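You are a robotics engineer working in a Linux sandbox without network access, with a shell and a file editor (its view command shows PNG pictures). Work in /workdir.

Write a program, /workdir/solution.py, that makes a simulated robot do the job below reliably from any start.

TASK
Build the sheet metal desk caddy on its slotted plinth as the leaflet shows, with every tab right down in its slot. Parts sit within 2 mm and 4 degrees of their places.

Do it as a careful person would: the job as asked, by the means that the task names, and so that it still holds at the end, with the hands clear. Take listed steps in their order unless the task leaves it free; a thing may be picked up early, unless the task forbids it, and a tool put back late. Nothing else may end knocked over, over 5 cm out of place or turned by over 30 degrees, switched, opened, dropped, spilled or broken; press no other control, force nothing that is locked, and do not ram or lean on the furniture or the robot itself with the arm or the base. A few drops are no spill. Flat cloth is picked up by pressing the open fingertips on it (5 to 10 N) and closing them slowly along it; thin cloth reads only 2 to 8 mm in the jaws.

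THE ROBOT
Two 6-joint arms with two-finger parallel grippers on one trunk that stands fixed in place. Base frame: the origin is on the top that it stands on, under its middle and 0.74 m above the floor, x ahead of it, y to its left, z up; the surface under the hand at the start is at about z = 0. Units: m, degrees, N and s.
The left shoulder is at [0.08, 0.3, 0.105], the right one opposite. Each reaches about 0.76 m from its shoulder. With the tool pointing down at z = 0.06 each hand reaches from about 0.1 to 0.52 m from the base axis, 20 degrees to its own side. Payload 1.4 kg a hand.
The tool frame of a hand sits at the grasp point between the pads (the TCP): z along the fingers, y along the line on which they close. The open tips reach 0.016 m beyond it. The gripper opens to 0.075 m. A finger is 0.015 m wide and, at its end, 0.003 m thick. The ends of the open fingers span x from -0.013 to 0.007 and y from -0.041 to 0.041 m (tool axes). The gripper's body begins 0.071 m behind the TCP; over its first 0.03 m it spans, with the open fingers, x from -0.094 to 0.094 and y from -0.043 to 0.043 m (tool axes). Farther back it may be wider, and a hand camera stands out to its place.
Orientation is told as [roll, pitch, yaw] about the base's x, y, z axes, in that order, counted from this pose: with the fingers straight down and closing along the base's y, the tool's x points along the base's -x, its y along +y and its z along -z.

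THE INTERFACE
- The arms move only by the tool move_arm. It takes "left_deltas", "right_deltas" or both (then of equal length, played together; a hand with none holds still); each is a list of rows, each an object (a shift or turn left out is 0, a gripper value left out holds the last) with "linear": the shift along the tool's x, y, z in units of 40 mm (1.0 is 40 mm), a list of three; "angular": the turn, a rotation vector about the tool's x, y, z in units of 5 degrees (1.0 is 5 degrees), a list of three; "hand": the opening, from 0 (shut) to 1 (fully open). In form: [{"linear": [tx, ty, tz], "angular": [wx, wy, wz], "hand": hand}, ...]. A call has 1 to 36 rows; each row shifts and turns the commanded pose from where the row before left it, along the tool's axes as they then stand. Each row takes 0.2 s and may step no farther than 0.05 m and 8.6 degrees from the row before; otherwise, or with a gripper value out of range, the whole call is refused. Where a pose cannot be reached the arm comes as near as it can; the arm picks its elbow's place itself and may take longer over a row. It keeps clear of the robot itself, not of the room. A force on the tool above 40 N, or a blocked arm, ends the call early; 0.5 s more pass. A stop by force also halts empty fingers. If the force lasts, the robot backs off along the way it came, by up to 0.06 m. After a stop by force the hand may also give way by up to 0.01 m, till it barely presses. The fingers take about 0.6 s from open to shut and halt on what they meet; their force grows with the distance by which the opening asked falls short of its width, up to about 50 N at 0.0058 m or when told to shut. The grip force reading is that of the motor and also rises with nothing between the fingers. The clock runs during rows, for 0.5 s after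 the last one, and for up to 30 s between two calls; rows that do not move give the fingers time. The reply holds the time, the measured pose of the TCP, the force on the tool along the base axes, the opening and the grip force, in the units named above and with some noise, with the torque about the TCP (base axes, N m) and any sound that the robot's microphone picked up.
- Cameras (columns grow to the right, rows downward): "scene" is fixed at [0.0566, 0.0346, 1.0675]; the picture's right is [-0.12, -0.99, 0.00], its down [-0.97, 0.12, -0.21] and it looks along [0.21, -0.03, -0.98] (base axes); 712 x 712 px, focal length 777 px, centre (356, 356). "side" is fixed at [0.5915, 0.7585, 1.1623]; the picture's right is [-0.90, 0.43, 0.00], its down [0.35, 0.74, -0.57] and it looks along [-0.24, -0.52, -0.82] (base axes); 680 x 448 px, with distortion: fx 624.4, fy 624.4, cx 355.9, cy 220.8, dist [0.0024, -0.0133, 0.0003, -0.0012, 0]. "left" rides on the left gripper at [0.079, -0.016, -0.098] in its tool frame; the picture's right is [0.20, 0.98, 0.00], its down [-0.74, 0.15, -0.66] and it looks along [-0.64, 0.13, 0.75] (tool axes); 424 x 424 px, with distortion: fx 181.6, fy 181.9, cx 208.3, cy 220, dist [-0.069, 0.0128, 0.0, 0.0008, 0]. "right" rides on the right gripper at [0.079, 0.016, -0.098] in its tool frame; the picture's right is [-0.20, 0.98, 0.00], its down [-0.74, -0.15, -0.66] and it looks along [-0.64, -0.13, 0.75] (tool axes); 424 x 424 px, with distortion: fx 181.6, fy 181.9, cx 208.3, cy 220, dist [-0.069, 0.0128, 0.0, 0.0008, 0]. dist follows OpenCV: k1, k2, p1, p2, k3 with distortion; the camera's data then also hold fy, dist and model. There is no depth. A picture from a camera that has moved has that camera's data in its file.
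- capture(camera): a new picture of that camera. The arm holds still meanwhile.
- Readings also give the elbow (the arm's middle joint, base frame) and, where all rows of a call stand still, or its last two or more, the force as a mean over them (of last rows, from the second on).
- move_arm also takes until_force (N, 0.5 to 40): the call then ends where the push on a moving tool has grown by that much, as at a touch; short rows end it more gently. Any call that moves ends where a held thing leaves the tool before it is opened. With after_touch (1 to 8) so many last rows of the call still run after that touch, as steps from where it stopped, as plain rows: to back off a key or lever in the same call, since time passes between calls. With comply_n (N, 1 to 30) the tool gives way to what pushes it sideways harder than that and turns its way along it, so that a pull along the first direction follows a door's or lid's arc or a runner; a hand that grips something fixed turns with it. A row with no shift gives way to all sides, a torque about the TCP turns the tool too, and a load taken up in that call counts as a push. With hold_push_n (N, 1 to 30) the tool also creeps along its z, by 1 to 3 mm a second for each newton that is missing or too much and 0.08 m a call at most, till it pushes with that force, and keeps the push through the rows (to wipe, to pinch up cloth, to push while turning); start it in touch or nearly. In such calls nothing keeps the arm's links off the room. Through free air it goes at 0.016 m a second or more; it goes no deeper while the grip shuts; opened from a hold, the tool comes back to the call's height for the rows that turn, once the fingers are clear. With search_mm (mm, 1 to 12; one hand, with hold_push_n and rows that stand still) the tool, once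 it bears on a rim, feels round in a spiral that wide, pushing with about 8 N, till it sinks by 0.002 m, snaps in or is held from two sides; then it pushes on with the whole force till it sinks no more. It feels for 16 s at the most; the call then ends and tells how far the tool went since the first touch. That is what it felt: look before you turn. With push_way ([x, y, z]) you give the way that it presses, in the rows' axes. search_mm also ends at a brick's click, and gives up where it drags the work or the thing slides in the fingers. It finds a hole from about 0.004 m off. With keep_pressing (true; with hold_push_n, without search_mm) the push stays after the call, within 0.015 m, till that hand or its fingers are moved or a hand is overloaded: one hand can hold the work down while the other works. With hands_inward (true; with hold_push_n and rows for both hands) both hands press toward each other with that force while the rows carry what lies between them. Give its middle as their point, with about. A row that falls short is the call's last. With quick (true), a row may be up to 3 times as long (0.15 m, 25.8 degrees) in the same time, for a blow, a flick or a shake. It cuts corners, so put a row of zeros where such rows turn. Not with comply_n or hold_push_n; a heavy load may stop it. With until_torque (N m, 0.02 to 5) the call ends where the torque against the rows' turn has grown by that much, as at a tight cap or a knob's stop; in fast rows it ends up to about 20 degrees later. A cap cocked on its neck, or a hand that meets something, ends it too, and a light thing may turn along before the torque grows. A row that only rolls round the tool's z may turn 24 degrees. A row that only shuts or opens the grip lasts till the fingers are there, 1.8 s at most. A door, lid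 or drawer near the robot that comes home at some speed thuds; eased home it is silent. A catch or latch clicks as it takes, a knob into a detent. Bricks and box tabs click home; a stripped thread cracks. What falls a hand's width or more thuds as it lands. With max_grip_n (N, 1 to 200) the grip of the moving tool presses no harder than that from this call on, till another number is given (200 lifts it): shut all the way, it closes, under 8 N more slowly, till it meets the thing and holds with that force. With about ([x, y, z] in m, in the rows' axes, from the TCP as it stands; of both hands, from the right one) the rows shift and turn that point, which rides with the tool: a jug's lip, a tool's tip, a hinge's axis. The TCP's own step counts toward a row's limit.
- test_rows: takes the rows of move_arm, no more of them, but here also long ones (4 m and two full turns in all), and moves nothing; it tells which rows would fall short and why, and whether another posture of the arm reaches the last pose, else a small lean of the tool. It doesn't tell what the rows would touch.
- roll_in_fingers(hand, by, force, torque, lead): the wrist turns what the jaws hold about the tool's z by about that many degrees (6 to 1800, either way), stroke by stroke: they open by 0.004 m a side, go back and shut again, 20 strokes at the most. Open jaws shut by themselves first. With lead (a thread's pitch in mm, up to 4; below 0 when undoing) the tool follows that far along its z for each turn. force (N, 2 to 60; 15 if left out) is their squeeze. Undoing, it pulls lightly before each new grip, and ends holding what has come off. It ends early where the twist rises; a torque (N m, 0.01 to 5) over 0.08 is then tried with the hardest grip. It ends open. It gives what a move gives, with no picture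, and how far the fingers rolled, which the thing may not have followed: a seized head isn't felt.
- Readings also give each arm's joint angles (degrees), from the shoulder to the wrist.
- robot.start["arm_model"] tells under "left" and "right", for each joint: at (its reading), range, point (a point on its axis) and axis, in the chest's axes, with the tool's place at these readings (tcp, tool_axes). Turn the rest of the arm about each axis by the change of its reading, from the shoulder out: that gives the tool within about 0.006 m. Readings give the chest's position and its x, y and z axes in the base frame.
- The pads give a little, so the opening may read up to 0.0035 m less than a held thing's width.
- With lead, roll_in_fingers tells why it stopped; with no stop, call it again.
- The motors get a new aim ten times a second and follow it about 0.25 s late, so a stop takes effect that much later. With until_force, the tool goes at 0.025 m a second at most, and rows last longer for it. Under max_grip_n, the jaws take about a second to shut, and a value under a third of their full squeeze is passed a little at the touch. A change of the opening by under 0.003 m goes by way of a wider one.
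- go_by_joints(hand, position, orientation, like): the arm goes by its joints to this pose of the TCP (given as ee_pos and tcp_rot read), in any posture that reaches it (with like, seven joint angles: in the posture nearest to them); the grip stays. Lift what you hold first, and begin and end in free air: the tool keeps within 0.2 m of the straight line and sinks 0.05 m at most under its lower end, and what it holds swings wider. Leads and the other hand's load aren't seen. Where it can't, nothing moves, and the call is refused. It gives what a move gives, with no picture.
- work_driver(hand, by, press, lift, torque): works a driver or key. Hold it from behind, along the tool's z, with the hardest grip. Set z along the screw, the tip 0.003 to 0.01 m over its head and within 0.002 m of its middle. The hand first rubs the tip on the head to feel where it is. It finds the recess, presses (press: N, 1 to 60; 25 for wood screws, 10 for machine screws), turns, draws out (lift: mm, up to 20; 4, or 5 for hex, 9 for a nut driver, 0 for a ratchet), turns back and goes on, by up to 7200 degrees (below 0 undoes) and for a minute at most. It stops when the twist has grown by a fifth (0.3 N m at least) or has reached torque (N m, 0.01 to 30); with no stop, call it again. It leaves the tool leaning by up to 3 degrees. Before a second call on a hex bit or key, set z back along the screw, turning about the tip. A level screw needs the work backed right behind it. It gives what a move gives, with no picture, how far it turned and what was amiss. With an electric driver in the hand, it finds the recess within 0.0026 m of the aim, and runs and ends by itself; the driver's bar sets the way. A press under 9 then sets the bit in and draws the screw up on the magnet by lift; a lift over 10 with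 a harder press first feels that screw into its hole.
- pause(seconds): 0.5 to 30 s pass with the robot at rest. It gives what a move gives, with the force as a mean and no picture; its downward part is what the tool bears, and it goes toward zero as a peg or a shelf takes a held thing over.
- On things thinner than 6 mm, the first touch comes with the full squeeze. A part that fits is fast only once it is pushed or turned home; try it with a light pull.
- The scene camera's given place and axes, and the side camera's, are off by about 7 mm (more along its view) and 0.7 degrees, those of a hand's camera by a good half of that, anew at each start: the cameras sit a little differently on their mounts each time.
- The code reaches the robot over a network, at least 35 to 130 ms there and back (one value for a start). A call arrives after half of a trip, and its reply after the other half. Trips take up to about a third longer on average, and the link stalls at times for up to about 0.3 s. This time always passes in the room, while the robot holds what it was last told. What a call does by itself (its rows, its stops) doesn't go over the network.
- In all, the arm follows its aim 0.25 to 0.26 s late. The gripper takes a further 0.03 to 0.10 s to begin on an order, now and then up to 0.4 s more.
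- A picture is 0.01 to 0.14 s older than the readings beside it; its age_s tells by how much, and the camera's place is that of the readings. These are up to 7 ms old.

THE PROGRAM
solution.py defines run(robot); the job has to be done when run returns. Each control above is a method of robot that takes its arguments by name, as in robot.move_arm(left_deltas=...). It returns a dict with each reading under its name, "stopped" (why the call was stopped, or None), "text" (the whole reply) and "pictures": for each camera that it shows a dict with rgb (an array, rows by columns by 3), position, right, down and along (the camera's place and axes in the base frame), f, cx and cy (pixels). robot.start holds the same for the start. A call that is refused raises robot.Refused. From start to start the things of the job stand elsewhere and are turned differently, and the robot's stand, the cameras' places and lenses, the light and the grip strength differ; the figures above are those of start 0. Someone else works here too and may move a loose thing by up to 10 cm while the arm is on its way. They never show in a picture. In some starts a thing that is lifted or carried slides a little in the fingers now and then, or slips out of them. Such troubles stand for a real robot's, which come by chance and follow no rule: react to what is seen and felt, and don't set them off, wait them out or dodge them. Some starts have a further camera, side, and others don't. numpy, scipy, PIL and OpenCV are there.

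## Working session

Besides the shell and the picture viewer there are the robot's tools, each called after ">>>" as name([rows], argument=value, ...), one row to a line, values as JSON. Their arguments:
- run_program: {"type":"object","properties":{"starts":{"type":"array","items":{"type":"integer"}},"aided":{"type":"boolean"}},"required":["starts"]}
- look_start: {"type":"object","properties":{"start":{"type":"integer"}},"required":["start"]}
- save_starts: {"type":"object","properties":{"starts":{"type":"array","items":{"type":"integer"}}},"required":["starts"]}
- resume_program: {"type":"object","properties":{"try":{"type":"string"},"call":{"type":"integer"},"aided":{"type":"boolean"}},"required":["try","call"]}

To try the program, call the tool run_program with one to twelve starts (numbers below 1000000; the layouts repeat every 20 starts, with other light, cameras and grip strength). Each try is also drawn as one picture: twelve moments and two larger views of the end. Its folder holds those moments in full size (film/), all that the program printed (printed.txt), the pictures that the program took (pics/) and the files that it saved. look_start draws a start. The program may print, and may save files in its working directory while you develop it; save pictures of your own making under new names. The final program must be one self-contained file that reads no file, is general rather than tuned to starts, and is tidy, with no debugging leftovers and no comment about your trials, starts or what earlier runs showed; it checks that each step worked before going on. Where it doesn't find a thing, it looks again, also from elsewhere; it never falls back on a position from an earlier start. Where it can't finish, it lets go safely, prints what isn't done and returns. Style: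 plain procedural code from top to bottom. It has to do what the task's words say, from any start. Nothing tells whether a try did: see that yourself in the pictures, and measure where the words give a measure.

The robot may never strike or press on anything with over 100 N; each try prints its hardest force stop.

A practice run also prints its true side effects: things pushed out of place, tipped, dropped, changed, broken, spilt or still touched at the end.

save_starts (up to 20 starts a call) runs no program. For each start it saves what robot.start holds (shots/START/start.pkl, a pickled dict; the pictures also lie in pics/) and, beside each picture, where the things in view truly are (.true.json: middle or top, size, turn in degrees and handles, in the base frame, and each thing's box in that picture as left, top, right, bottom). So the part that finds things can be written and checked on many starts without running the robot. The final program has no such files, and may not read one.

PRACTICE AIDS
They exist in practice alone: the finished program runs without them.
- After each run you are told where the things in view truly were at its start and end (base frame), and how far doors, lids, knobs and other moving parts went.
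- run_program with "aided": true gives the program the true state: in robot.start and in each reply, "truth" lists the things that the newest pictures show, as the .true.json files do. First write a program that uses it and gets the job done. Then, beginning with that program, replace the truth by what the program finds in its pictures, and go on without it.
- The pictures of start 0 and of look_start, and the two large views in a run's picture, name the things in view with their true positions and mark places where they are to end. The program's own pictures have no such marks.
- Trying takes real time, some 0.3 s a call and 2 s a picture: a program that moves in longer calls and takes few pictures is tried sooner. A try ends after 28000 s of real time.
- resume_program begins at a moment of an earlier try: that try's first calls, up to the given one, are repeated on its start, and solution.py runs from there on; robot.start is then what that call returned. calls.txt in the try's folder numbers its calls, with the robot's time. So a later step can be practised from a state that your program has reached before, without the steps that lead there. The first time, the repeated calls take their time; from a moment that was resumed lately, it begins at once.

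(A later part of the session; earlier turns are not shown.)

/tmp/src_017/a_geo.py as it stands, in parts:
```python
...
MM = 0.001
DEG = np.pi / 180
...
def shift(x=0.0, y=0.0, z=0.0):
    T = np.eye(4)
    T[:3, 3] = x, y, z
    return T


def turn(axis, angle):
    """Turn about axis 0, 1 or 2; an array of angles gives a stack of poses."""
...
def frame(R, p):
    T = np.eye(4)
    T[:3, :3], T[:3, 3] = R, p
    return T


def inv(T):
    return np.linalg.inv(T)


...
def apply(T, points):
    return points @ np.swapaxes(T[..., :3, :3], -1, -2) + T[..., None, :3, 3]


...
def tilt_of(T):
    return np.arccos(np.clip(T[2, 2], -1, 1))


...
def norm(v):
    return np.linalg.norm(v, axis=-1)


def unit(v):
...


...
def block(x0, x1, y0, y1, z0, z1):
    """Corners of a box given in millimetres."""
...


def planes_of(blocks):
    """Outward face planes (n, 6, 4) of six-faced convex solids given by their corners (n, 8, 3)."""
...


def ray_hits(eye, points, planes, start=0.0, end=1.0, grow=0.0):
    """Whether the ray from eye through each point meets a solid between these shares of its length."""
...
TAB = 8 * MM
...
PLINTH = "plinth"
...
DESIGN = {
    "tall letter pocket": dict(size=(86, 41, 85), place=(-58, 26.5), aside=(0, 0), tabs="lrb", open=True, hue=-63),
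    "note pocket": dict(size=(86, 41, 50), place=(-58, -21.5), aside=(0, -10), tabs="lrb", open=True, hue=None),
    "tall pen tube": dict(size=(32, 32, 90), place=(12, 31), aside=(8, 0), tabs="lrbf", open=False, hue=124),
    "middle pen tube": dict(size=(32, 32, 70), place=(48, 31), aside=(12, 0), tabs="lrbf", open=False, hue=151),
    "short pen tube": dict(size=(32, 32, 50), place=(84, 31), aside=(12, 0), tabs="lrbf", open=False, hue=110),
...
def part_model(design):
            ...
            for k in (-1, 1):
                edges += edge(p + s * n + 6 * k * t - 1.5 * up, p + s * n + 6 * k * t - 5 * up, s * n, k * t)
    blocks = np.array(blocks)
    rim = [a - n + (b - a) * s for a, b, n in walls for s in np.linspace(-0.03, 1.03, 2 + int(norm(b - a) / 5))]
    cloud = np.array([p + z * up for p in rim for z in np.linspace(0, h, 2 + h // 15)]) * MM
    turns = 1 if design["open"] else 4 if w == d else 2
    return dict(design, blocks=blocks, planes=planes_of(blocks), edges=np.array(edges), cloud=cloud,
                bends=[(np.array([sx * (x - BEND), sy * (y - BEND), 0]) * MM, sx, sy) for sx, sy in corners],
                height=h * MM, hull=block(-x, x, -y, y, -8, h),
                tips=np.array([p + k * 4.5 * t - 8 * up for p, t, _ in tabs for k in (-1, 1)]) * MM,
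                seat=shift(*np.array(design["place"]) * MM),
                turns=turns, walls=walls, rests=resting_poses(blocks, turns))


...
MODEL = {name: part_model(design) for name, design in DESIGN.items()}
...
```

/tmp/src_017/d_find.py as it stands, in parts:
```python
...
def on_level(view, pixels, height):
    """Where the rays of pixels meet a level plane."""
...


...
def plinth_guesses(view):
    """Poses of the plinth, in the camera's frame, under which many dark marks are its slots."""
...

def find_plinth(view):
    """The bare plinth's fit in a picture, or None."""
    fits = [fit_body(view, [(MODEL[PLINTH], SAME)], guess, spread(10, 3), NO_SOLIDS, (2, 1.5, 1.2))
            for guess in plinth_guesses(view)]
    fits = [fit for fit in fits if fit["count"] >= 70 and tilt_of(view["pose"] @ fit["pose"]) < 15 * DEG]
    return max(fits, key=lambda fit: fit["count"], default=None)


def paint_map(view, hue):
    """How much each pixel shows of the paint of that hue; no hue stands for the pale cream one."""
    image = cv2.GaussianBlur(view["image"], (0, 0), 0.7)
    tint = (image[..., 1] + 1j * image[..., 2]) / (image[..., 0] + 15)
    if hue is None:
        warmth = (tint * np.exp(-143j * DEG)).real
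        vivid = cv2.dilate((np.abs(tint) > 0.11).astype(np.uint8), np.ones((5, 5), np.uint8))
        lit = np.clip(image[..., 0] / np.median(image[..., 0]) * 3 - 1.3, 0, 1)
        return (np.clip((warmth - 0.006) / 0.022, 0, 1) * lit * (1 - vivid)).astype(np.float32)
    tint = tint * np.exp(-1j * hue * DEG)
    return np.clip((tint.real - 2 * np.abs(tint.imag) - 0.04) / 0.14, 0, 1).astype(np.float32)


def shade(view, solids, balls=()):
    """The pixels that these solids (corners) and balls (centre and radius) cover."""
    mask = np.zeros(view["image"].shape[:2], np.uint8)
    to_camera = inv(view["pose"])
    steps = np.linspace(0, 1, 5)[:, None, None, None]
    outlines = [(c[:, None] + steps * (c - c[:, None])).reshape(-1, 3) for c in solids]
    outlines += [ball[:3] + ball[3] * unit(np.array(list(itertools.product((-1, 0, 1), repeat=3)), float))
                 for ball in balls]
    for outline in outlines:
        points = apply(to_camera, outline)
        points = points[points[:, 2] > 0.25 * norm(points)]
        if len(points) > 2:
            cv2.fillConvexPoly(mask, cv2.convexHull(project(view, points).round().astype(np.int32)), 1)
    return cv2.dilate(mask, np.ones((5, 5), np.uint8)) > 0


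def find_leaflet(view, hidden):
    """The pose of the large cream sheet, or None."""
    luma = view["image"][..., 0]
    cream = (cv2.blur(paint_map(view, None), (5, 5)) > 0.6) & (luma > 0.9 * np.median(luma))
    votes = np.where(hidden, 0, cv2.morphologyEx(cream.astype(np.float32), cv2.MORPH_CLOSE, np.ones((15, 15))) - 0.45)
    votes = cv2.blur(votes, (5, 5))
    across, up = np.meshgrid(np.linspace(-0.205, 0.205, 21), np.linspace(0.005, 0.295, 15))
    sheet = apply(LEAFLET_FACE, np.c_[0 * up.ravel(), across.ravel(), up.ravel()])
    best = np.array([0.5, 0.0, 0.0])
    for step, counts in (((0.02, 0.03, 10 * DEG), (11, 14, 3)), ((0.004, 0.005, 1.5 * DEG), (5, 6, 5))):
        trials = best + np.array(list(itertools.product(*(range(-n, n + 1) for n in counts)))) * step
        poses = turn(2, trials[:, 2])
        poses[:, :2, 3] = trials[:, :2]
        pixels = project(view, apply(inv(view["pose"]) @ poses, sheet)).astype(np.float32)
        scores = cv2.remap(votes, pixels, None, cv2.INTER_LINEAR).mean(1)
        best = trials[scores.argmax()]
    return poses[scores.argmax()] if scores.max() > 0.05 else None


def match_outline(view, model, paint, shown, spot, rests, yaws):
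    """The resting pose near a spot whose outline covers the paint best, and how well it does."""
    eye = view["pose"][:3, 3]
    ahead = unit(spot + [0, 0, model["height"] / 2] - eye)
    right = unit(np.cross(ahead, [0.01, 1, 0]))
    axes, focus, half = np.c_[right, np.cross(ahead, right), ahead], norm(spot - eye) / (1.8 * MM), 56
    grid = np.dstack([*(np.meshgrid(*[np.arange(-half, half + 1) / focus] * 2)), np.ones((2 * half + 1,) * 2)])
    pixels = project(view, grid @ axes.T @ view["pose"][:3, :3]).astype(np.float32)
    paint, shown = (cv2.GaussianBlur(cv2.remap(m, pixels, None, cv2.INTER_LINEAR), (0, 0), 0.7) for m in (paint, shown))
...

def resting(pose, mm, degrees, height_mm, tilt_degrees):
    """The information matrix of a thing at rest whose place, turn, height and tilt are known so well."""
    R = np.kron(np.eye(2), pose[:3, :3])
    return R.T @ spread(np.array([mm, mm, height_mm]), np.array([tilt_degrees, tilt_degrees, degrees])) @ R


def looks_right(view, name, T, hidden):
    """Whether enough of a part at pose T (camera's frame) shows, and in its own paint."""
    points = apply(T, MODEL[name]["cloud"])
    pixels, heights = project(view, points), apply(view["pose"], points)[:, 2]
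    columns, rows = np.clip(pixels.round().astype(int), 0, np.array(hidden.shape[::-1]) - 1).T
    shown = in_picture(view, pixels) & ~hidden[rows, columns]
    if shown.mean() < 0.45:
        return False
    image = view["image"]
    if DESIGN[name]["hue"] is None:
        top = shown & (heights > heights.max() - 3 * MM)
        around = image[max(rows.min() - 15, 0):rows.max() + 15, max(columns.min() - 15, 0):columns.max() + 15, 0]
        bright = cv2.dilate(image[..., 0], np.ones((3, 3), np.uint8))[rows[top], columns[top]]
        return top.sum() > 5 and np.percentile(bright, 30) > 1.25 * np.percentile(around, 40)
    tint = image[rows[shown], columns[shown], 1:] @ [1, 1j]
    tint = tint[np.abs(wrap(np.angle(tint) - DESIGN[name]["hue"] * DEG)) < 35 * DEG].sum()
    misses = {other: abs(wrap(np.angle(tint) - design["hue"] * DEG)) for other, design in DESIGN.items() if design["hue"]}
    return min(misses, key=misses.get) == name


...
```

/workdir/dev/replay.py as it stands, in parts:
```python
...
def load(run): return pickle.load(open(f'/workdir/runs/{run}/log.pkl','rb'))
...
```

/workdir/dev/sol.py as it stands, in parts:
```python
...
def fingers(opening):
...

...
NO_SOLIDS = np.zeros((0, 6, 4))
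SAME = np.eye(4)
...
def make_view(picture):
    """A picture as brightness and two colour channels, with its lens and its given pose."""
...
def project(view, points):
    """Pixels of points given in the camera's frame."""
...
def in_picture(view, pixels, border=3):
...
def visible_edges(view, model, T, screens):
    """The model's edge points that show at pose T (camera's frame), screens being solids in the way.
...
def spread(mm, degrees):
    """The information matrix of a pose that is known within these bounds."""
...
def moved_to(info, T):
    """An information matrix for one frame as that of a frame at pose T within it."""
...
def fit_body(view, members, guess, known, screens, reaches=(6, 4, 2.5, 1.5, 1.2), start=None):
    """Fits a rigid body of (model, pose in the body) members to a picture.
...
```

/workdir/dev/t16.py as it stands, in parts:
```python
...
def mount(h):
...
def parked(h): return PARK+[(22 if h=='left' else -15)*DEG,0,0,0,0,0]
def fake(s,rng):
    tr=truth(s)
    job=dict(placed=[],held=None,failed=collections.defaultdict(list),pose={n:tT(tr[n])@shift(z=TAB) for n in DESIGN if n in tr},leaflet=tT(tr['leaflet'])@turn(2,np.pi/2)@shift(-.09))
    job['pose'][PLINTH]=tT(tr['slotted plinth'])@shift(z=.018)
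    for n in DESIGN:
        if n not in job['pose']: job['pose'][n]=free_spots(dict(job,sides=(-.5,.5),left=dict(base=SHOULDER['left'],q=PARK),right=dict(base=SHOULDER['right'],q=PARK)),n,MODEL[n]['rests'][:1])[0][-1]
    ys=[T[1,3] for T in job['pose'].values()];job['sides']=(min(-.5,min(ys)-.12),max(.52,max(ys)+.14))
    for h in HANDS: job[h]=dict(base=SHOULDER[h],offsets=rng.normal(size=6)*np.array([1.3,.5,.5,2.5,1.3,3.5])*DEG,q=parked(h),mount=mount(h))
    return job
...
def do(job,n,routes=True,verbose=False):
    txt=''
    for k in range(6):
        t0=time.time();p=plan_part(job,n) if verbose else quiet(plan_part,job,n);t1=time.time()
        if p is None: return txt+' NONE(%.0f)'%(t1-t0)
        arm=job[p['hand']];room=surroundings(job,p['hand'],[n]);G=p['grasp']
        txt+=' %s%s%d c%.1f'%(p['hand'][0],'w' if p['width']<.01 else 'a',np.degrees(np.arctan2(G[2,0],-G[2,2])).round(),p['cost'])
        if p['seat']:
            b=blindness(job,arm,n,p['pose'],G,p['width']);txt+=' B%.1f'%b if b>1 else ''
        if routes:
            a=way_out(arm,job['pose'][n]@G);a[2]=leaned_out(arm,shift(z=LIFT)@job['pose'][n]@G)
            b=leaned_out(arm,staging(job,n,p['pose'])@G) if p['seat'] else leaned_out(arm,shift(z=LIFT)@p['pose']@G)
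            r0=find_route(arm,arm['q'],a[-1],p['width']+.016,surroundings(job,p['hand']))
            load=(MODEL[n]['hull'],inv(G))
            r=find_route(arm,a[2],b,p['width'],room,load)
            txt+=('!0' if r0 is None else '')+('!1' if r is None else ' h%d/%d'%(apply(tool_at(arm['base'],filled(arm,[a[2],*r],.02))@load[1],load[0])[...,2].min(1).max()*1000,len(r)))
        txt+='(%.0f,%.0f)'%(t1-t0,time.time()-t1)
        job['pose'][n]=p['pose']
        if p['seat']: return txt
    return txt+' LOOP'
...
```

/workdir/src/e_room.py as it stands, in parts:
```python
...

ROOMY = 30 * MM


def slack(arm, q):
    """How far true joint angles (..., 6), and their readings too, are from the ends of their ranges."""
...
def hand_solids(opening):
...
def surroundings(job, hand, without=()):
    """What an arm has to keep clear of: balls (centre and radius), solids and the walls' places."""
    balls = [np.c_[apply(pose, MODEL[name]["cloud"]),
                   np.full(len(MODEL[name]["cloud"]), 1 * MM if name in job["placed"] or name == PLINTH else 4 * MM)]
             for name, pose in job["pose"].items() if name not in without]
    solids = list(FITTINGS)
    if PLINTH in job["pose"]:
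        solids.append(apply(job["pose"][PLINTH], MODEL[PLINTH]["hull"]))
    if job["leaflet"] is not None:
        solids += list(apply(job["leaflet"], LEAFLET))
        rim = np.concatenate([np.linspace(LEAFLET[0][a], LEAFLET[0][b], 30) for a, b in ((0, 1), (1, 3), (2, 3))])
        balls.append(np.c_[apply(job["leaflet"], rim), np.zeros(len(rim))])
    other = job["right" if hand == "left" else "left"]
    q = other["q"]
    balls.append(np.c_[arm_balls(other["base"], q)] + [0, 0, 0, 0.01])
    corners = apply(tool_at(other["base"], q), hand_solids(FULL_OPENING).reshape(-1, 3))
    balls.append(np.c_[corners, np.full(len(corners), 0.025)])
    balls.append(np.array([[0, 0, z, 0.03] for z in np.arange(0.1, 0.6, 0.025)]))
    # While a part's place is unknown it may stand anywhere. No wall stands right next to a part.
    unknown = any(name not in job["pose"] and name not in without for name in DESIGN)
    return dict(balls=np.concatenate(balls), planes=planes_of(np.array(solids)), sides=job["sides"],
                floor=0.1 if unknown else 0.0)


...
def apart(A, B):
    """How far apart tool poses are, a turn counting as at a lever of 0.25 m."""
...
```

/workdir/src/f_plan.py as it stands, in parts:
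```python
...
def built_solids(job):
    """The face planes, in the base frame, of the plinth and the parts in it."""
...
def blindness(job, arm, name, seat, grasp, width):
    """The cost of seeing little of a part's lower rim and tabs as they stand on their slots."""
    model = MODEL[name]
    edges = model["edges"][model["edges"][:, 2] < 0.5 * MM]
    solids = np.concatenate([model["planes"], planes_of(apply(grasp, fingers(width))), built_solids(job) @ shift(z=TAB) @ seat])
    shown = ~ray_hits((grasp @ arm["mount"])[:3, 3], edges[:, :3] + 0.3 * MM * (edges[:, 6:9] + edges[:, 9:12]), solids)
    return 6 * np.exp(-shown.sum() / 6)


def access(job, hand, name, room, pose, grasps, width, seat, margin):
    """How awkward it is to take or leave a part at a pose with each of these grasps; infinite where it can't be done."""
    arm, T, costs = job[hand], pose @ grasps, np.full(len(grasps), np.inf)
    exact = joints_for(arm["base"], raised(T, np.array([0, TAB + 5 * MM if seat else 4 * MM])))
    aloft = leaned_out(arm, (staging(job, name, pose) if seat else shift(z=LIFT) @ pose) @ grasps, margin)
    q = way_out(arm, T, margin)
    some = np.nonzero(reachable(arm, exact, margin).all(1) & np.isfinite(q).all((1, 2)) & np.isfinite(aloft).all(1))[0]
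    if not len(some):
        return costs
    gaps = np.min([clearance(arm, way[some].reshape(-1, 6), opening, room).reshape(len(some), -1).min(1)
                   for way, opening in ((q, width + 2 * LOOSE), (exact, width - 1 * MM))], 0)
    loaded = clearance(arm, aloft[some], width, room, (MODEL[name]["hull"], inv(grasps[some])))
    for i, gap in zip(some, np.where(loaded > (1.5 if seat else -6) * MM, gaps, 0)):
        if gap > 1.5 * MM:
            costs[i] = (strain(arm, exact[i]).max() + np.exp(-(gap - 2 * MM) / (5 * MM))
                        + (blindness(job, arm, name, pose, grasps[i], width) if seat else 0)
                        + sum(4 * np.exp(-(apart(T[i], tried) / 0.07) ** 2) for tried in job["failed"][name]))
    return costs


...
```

```bash
cd /workdir; python - <<'E'
def sub(f,a,b,n=1):
    s=open(f).read(); assert s.count(a)>=1,(f,a); open(f,'w').write(s.replace(a,b) if n==0 else s.replace(a,b,n))
def cut(f,a,b,new):
    s=open(f).read(); i=s.index(a); j=s.index(b,i) if b else len(s); open(f,'w').write(s[:i]+new+s[j:])
# ---- geometry
sub('src/a_geo.py','height=h * MM, hull=block(-x, x, -y, y, -8, h),','height=h * MM, hull=block(-x, x, -y, y, -8, h), middle=(h * MM - TAB) / 2 * up,')
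sub('src/a_geo.py','aside=(8, 0), tabs="lrbf", open=False, hue=124','aside=(8, 0), tabs="lrbf", open=False, hue=122')
sub('src/a_geo.py','open=False, hue=151','open=False, hue=149')
# ---- finding
cut('src/d_find.py','def find_plinth(view):','def shade(','''def find_plinth(view):
    """The bare plinth's fit in a picture, or None."""
    fits = [fit_body(view, [(MODEL[PLINTH], SAME)], guess, spread(10, 3), NO_SOLIDS, (2, 1.5, 1.2))
            for guess in plinth_guesses(view)]
    fits = [fit for fit in fits if fit["count"] >= 70 and tilt_of(view["pose"] @ fit["pose"]) < 15 * DEG]
    return max(fits, key=lambda fit: fit["count"], default=None)


def paint_seen(view, hue, hidden):
    """How much each pixel shows of the paint of that hue, and where no other paint or thing is in its way.

    No hue stands for the pale cream paint.
    """
    image = cv2.GaussianBlur(view["image"], (0, 0), 0.7)
    tint = (image[..., 1] + 1j * image[..., 2]) / (image[..., 0] + 15)
    if hue is None:
        lit = np.clip(image[..., 0] / np.median(image[..., 0]) * 3 - 1.3, 0, 1)
        paint = np.clip(((tint * np.exp(-143j * DEG)).real - 0.006) / 0.022, 0, 1) * lit
        foreign = cv2.dilate((np.abs(tint) > 0.11).astype(np.uint8), np.ones((5, 5), np.uint8)) > 0
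    else:
        tint = tint * np.exp(-1j * hue * DEG)
        paint = np.clip((tint.real - 2 * np.abs(tint.imag) - 0.04) / 0.14, 0, 1)
        others = [(design["hue"] - hue) % 360 for design in DESIGN.values() if design["hue"] not in (None, hue)]
        angle = np.degrees(np.angle(tint))
        foreign = (np.abs(tint) > 0.07) & ((angle > min(others) / 2) | (angle < max(others) / 2 - 180))
    shown = ~hidden & ~foreign
    return (paint * shown).astype(np.float32), shown.astype(np.float32)


''')
sub('src/d_find.py','cv2.blur(paint_map(view, None), (5, 5))','cv2.blur(paint_seen(view, None, hidden)[0], (5, 5))')
cut('src/d_find.py','def match_outline(','def resting(','''def paint_spots(view, paint, height):
    """Where the patches of paint that have about a part's size lie, taken to be so high; the likeliest first."""
    eye = view["pose"][:3, 3]
    _, _, stats, centres = cv2.connectedComponentsWithStats(cv2.dilate((paint > 0.45).astype(np.uint8), np.ones((3, 3), np.uint8)))
    spots = on_level(view, centres, height)
    distance = norm(spots - eye)
    areas = stats[:, 4] * (distance / view["focus"][0] / MM) ** 2
    return [spots[i] for i in np.argsort(np.abs(np.log(areas / 2000))) if i and 250 < areas[i] < 25000 and stats[i, 4] > 30
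            and -0.1 < spots[i, 0] < 0.72 and abs(spots[i, 1]) < 0.68 and eye[2] > 0.45 * distance[i]]


def match_outlines(view, model, maps, middle, attitudes):
    """How well a part's outline covers its paint near a place in each attitude, and the rays to its middle."""
    eye = view["pose"][:3, 3]
    ahead = unit(middle - eye)
    right = unit(np.cross(ahead, [0.01, 1, 0]))
    axes, focus, half = np.c_[right, np.cross(ahead, right), ahead], norm(middle - eye) / (1.8 * MM), 56
    grid = np.dstack([*(np.meshgrid(*[np.arange(-half, half + 1) / focus] * 2)), np.ones((2 * half + 1,) * 2)])
    pixels = project(view, grid @ axes.T @ view["pose"][:3, :3]).astype(np.float32)
    paint, shown = (cv2.GaussianBlur(cv2.remap(m, pixels, None, cv2.INTER_LINEAR), (0, 0), 0.7) for m in maps)
    scores, places = np.zeros(len(attitudes)), np.zeros((len(attitudes), 2))
    for i, R in enumerate(attitudes):
        corners = ((model["blocks"] - model["middle"]) @ R.T + middle - eye) @ axes
        corners = corners[..., :2] / np.maximum(corners[..., 2:], 0.02) * focus
        low = np.floor(corners.min((0, 1))) - 5
        size = np.ceil(corners.max((0, 1)) - low).astype(int) + 6
        if size.max() > 2 * half:
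            continue
        outline = np.zeros(2 * size[::-1], np.uint8)
        for corner in ((corners - low) * 32 + 8).astype(np.int32):
            cv2.fillConvexPoly(outline, cv2.convexHull(corner), 1, shift=4)
        outline = cv2.GaussianBlur(cv2.resize(outline.astype(np.float32), size, interpolation=cv2.INTER_AREA), (0, 0), 0.9)
        around = cv2.dilate((outline > 0.2).astype(np.float32), np.ones((7, 7), np.uint8))
        due = 0.8 * cv2.matchTemplate(shown, outline ** 2, cv2.TM_CCORR) + 0.2 * (outline ** 2).sum()
        found = np.maximum(cv2.matchTemplate(paint ** 2, around, cv2.TM_CCORR), 0.1 * due)
        _, scores[i], _, place = cv2.minMaxLoc(cv2.matchTemplate(paint, outline, cv2.TM_CCORR) / np.sqrt(due * found))
        places[i] = np.array(place) - half - low
    return scores, unit(np.c_[places, np.full(len(places), focus)] @ axes.T)


def best_turn(view, model, maps, pose, yaws):
    """The pose, shifted on its level and turned by one of these angles, whose outline matches best; and its score."""
    eye, middle = view["pose"][:3, 3], apply(pose, model["middle"])[0]
    attitudes = turn(2, yaws)[:, :3, :3] @ pose[:3, :3]
    scores, sights = match_outlines(view, model, maps, middle, attitudes)
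    R, sight = attitudes[scores.argmax()], sights[scores.argmax()]
    return frame(R, eye + sight * (middle - eye)[2] / min(sight[2], -0.05) - R @ model["middle"]), scores.max()


''')
cut('src/d_find.py','def looks_right(',None,'''def stands(pose):
    """Whether a part at this pose stands on its tabs on the table."""
    return tilt_of(pose) < 6 * DEG and abs(pose[2, 3] - TAB) < 6 * MM


def looks_right(view, model, T, shown):
    """Whether enough of a part at pose T (camera's frame) shows, and a pale one's upper edges are bright."""
    points = apply(T, model["cloud"])
    pixels, heights = project(view, points), apply(view["pose"], points)[:, 2]
    columns, rows = np.clip(pixels.round().astype(int), 0, np.array(shown.shape[::-1]) - 1).T
    clear = in_picture(view, pixels) & (shown[rows, columns] > 0)
    if clear.mean() < 0.45 or model["hue"] is not None:
        return clear.mean() >= 0.45
    top, luma = clear & (heights > heights.max() - 3 * MM), view["image"][..., 0]
    around = luma[max(rows.min() - 15, 0):rows.max() + 15, max(columns.min() - 15, 0):columns.max() + 15]
    bright = cv2.dilate(luma, np.ones((3, 3), np.uint8))[rows[top], columns[top]]
    return top.sum() > 5 and np.percentile(bright, 30) > 1.25 * np.percentile(around, 40)


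def fit_part(view, model, maps, pose):
    """A part's fit from a pose that has its height and about its attitude; None where it doesn't show so."""
    pose, score = best_turn(view, model, maps, pose, np.arange(-9, 10, 3) * DEG)
    known = resting(pose, 6, 6, 3, 1) if stands(pose) else spread(6, 4)
    fit = fit_body(view, [(model, SAME)], inv(view["pose"]) @ pose, known, view["screens"], (3, 2, 1.5, 1.2))
    print("DEV   fit %s %.2f %.2f" % (model["size"], score, fit["share"]))
    return dict(fit, score=score) if score > 0.82 and fit["share"] > 0.6 else None


def find_standing(view, model, maps, height=TAB):
    """Looks all over a picture for a part that stands with its lower rim so high; gives its fit or None."""
    fits = []
    for spot in paint_spots(view, maps[0], height + model["middle"][2])[:5]:
        pose, score = best_turn(view, model, maps, shift(*spot[:2], height), np.arange(0, 360 / model["turns"], 12) * DEG)
        fit = score > 0.6 and fit_part(view, model, maps, pose)
        if fit and fit["score"] > 0.85 and looks_right(view, model, fit["pose"], maps[1]):
            fits.append(fit)
    return max(fits, key=lambda fit: fit["score"] + fit["share"], default=None)


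def find_lying(views, model, maps, middle):
    """The pose of a part that lies near a place in any attitude, from several pictures of it; or None."""
    eyes, chance = np.array([view["pose"][:3, 3] for view in views]), np.random.default_rng(0)

    def match(attitudes):
        scores, sights = zip(*(match_outlines(view, model, m, middle, attitudes) for view, m in zip(views, maps)))
        return np.mean(scores, 0), np.swapaxes(sights, 0, 1)

    def crossing(sights):
        across = np.eye(3) - sights[:, :, None] * sights[:, None]
        return np.linalg.solve(across.sum(0) + 1e-3 * np.eye(3), np.einsum("nij,nj->i", across, eyes) + 1e-3 * middle)

    def improved(R):
        for degrees in (8, 5, 3):
            tries = np.r_[[R], Rotation.from_rotvec(chance.normal(0, degrees * DEG, (14, 3))).as_matrix() @ R]
            scores, sights = match(tries)
            R = tries[scores.argmax()]
        return scores.max(), R, sights[scores.argmax()]

    attitudes = np.r_[(turn(2, np.arange(0, 360, 15) * DEG)[:, None] @ model["rests"]).reshape(-1, 4, 4)[:, :3, :3],
                      Rotation.random(900, random_state=0).as_matrix()]
    for some in (attitudes[-60:], attitudes[-120:-60], attitudes):
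        scores, sights = match(some)
        middle = crossing(sights[scores.argmax()])
    print("DEV lying", middle, "%.2f" % scores.max())
    if scores.max() < 0.6:
        return None
    found = [improved(R) for R in attitudes[np.argsort(-scores)[:8]]]
    # A box looks much the same on any of its sides, so these are all tried.
    _, R, sights = max(found, key=lambda choice: choice[0])
    middle, attitudes = crossing(sights), R @ Rotation.create_group("O").as_matrix()
    found += [improved(R) for R in attitudes[np.argsort(-match(attitudes)[0])[:8]]]
    choices = []
    for score, R, sights in found:
        poses = [frame(R, eye + sight * norm(crossing(sights) - eye) - R @ model["middle"]) for eye, sight in zip(eyes, sights)]
        fits = [fit_body(view, [(model, SAME)], inv(view["pose"]) @ pose, moved_to(spread(5, 4), shift(*-model["middle"])),
                         view["screens"], (4, 3, 2, 1.5, 1.2)) for view, pose in zip(views, poses)]
        poses = np.array([view["pose"] @ fit["pose"] for view, fit in zip(views, fits)])
        R = Rotation.from_matrix(poses[:, :3, :3]).mean([fit["count"] ** 2 + 1 for fit in fits]).as_matrix()
        place = crossing(unit(apply(poses, model["middle"])[:, 0] - eyes))
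        sharpness = np.mean([fit["match"] for fit in fits])
        choices.append((score + 0.4 * sharpness, score, max(fit["share"] for fit in fits), frame(R, place - R @ model["middle"])))
        print("DEV   choice %.3f %.3f %.2f" % (choices[-1][0], score, sharpness), R[2].round(2), (place / MM).round())
    _, score, share, pose = max(choices, key=lambda choice: choice[0])
    return pose if score > 0.75 and share > 0.65 else None


''')
sub('src/e_room.py','''    # While a part's place is unknown it may stand anywhere. No wall stands right next to a part.
    unknown = any(name not in job["pose"] and name not in without for name in DESIGN)
    return dict(balls=np.concatenate(balls), planes=planes_of(np.array(solids)), sides=job["sides"],
                floor=0.1 if unknown else 0.0)''','''    return dict(balls=np.concatenate(balls), planes=planes_of(np.array(solids)), sides=job["sides"], floor=job["floor"])''')
sub('src/e_room.py','ROOMY = 30 * MM\n','''ROOMY = 30 * MM
# While a part's place is unknown it may stand anywhere, so the hands keep above this height.
TALLEST = 100 * MM
''')
sub('src/f_plan.py','''    edges = model["edges"][model["edges"][:, 2] < 0.5 * MM]
    solids = np.concatenate([model["planes"], planes_of(apply(grasp, fingers(width))), built_solids(job) @ shift(z=TAB) @ seat])
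    shown = ~ray_hits((grasp @ arm["mount"])[:3, 3], edges[:, :3] + 0.3 * MM * (edges[:, 6:9] + edges[:, 9:12]), solids)
    return 6 * np.exp(-shown.sum() / 6)
''','''    view, pose = dict(arm["lens"], pose=shift(z=TAB) @ seat @ grasp @ arm["mount"]), inv(grasp @ arm["mount"])
    hand = planes_of(apply(inv(arm["mount"]), hand_solids(width)[:7]))
    points, _, _, _, _ = visible_edges(view, model, pose, hand)
    points = points[points[:, 2] < 0.5 * MM]
    rim = (~ray_hits(inv(pose)[:3, 3], points, built_solids(job)[1:] @ shift(z=TAB) @ seat, grow=3 * MM)).sum()
    slots, _, _, _, _ = visible_edges(view, MODEL[PLINTH], inv(view["pose"]) @ job["pose"][PLINTH],
                                      np.concatenate([hand, model["planes"] @ inv(pose)]))
    print("DEV   blind", rim, len(slots)) if job.get("loud") else None
    return 9 * np.exp(-rim / 5) + 9 * np.exp(-len(slots) / (25 if job["placed"] else 35))
''')
sub('src/f_plan.py','''"""The cost of seeing little of a part's lower rim and tabs as they stand on their slots."""''','''"""The cost of seeing little of the plinth, or of a part's lower rim and tabs as they stand on their slots."""''')
sub('src/f_plan.py','sum(4 * np.exp(-(apart(T[i], tried)','sum(5 * np.exp(-(apart(T[i], tried)')
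sub('dev/t16.py',"job=dict(placed=[],","job=dict(floor=0,placed=[],")
sub('dev/t16.py',"q=parked(h),mount=mount(h))","q=parked(h),mount=mount(h),lens=make_view(START['pictures'][h]))")
sub('dev/t16.py',"def fake(","START=pickle.load(open('/workdir/shots/0/start.pkl','rb'))\ndef fake(")
sub('dev/t16.py',"b=blindness(job,arm,n,p['pose'],G,p['width']);txt+=' B%.1f'%b if b>1 else ''","""o=io.StringIO()
            with contextlib.redirect_stdout(o): blindness(dict(job,loud=1),arm,n,p['pose'],G,p['width'])
            txt+=' B'+'/'.join(o.getvalue().split()[2:])""")
E
export OMP_NUM_THREADS=1 OPENBLAS_NUM_THREADS=1; python dev/build.py; (timeout 550 python dev/t16.py 0 10 > /tmp/t16a.txt 2>&1 &  timeout 550 python dev/t16.py 10 20 > /tmp/t16b.txt 2>&1; wait); cat /tmp/t16a.txt /tmp/t16b.txt | grep "|\|Error\|line" | cut -c1-330
```

```text
0  lw0 c1.6 B82/203 h99/4(1,1) | rw-23 c1.6 B47/152 h98/4(1,1) | ra-15 c1.4 B19/191 h38/1(2,0) | lw-30 c2.4 B16/172 h35/2(4,0) | rw-30 c2.2 B16/146 h35/2(4,1) | lw-7 c1.8 B24/139 h144/5(6,1) | rw0 c1.9 B25/148 h32/2(1,1)
1  rw-7 c1.4 B63/175 h33/2(3,0) | rw-23 c1.3 B47/152 h33/2(2,1) | ra-15 c1.4 B19/178 h42/3(5,1) | la23 c1.4 B25/148 h41/4(3,1) | la-23 c1.9 B20/79 h34/3(6,1) | lw-23 c2.0 B24/171 h33/2(2,0) | rw-7 c2.8 B24/148 h94/5(1,2)
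2  lw-15 c1.5 B63/152 h35/2(1,0) | rw0 c1.3 B46/198 h36/2(2,0) | ra-7 c1.4 B18/192 h42/2(7,0) | la23 c1.2 B25/148 h47/1(4,0) | rw-30 c2.4 B16/146 h81/5(2,3) | lw-15 c2.1 B39/170 h92/4(3,1) | rw-7 c1.7 B24/148 h32/2(3,0)
3  lw-30 c1.8 B43/159 h54/3(1,0) | rw7 c1.8 B64/198 h39/3(1,1) | ra-7 c1.3 B18/192 h35/2(4,0) | rw-30 c2.2 B16/166 h31/3(4,0) | rw-30 c2.2 B16/146 h34/1(3,0) | rw-7 c1.9 B20/147 h94/4(3,1) | rw-7 c1.1 B50/103 h33/2(1,0)
4  lw-15 c1.7 B40/83 h37/2(1,0) | rw-7 c1.4 B39/125 h86/3(0,1) | ra-15 c0.7 B19/139 h51/1(3,0) | ra-30 c1.5 B20/134 h85/4(3,1) | ra15 c0.7 B20/135 h35/2(2,0) | rw-15 c1.7 B44/153 h43/3(6,0) | rw-7 c1.1 B50/103 h89/3(2,1)
5  rw-15 c1.4 B63/173 h55/1(1,0) | rw-7 c1.6 B39/125 h37/3(0,1) | ra-15 c0.6 B19/139 h110/6(4,1) | ra-23 c1.6 B19/124 h68/2(3,0) | ra-15 c2.9 B19/89 h127/4(4,1) | lw-30 c2.1 B33/161 h66/3(4,0) | rw7 c1.7 B36/195 h117/6(2,3)
6  lw-7 c1.3 B87/169 h31/2(1,0) | rw0 c5.2 h27/1(2,0) rw-7 c1.5 B39/125 h39/2(1,0) | ra-15 c0.7 B19/139 h41/2(4,0) | ra-30 c2.2 B20/134 h87/4(4,0) | ra15 c1.0 B20/135 h32/2(3,0) | lw-7 c1.8 B24/139 h110/5(3,3) | rw-7 c1.1 B50/103 h35/2(1,0)
7  lw-15 c1.4 B63/152 h42/2(3,0) | rw-23 c1.2 B47/152 h88/4(1,1) | ra-15 c1.4 B19/191 h45/3(3,0) | lw-30 c2.2 B16/172 h48/2(4,0) | rw-30 c2.2 B16/146 h33/2(3,0) | lw-15 c3.1 B11/132 h114/4(3,1) | ra15 c1.4 B44/191 h39/3(3,1)
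8  lw-15 c1.5 B87/168 h40/2(1,0) | rw-7 c1.5 B39/125 h89/4(1,1) | ra-15 c0.6 B19/139 h33/2(1,0) | ra23 c0.8 B25/138 h49/3(3,0) | ra15 c0.6 B20/135 h32/2(3,0) | rw-15 c1.7 B44/153 h44/3(4,1) | rw-7 c1.1 B50/103 h37/2(1,0)
9  lw-7 c1.6 B83/204 h39/2(1,0) | rw-7 c1.3 B42/198 h148/5(1,1) | ra-15 c0.6 B19/139 h75/3(5,0) | la-23 c1.6 B19/105 h74/3(1,1) | rw-30 c1.9 B34/165 h109/5(4,1) | lw-15 c1.7 B39/170 h32/2(3,0) | rw0 c1.0 B39/172 h146/4(2,1)
10  rw-23 c2.3 B43/124 h37/2(2,0) | rw-23 c1.4 B47/152 h106/5(1,1) | la-23 c0.7 B19/128 h65/2(6,0) | la-38 c1.5 B20/112 h37/2(3,0) | rw-30 c1.9 B34/165 h54/5(3,1) | lw-15 c1.7 B39/170 h35/2(3,0) | ra-7 c4.5 h60/4(7,1) lw0 c1.3 B24/152 h44/3(4,1)
11  lw0 c1.7 B82/203 h103/4(1,1) | rw-7 c1.6 B39/125 h90/3(1,1) | ra-15 c1.6 B19/191 h56/2(5,0) | lw-30 c2.3 B16/172 h31/1(5,0) | rw-30 c2.2 B16/146 h34/1(7,0) | lw-7 c2.1 B24/139 h49/3(5,1) | rw-7 c1.1 B50/103 h36/1(1,0)
12  lw-7 c1.3 B77/112 h60/3(1,1) | rw0 c1.2 B48/198 h40/2(2,0) | ra0 c1.4 B18/170 h93/4(6,1) | la-38 c1.6 B20/112 h52/2(4,0) | la-38 c2.1 B20/74 h83/3(4,1) | lw-15 c1.7 B39/170 h41/3(5,0) | ra7 c1.0 B30/192 h107/5(2,1)
13  rw-7 c1.5 B40/123 h48/3(1,0) | rw-7 c1.4 B39/125 h86/4(1,1) | ra-15 c0.8 B19/139 h46/1(5,0) | ra-38 c1.6 B20/136 h88/6(3,1) | ra15 c0.6 B20/135 h33/2(3,0) | la0 c4.9 h24/1(6,0) rw-15 c1.7 B44/153 h49/3(4,0) | rw-23 c1.9 B16/117 h46/2(1,0)
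14  rw-7 c1.4 B63/175 h45/2(1,0) | rw-7 c2.2 B31/87 h57/3(1,1) | la-23 c0.7 B19/128 h39/2(6,0) | la-38 c1.4 B20/112 h49/2(2,0) | ra15 c1.3 B20/135 h174/6(4,9) | la-15 c5.5 h139/6(11,4) lw-15 c1.7 B39/170 h39/2(3,1) | rw15 c2.6 B43/197 h66/4(3,1)
15  lw0 c1.4 B85/170 h32/2(2,0) | rw0 c5.2 h23/1(3,0) lw-7 c1.3 B42/164 h36/2(2,0) | ra23 c0.9 B40/109 h42/1(6,0) | ra-38 c1.5 B20/136 h48/3(4,1) | ra-38 c1.8 B20/97 h32/2(4,0) | lw-30 c2.9 B33/161 h130/4(5,1) | rw-7 c1.2 B50/103 h32/2(2,0)
16  lw-30 c1.8 B43/159 h61/1(1,0) | rw-23 c1.2 B47/152 h39/3(1,0) | ra-15 c1.4 B19/178 h40/3(5,1) | la23 c0.9 B25/148 h46/3(2,1) | la15 c0.8 B20/137 h43/3(4,1) | lw-45 c3.9 B18/152 h40/2(1,1) | rw0 c1.2 B41/171 h98/5(3,1)
17  rw-23 c1.7 B64/172 h72/1(1,0) | rw0 c1.2 B48/198 h68/2(1,0) | la-30 c0.8 B19/119 h90/3(4,0) | la-38 c1.4 B20/112 h33/2(2,0) | ra15 c0.9 B20/135 h37/5(2,2) | lw-15 c1.7 B39/170 h46/2(4,0) | rw0 c0.9 B39/172 h53/3(1,1)
18  lw-7 c6.4 h111/6(1,1) lw-30 c1.8 B43/159 h50/3(1,0) | rw0 c1.3 B48/198 h65/4(1,1) | ra-7 c1.3 B18/177 h61/3(5,0) | la23 c1.1 B25/148 h35/2(4,0) | rw-30 c2.1 B34/165 h114/6(3,1) | rw-7 c2.4 B20/147 h44/3(4,0) | rw-15 c2.6 B26/146 h57/4(3,2)
19  lw0 c2.1 B47/87 h61/4(0,1) | rw0 c5.5 h95/5(1,1) lw-7 c1.5 B31/123 h37/2(1,0) | ra-23 c0.6 B19/133 h48/2(2,0) | lw-30 c1.7 B33/173 h41/3(3,1) | ra-38 c1.4 B20/97 h34/2(3,0) | lw-7 c1.8 B24/139 h35/3(4,0) | rw-7 c1.1 B50/103 h33/2(2,0)
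```

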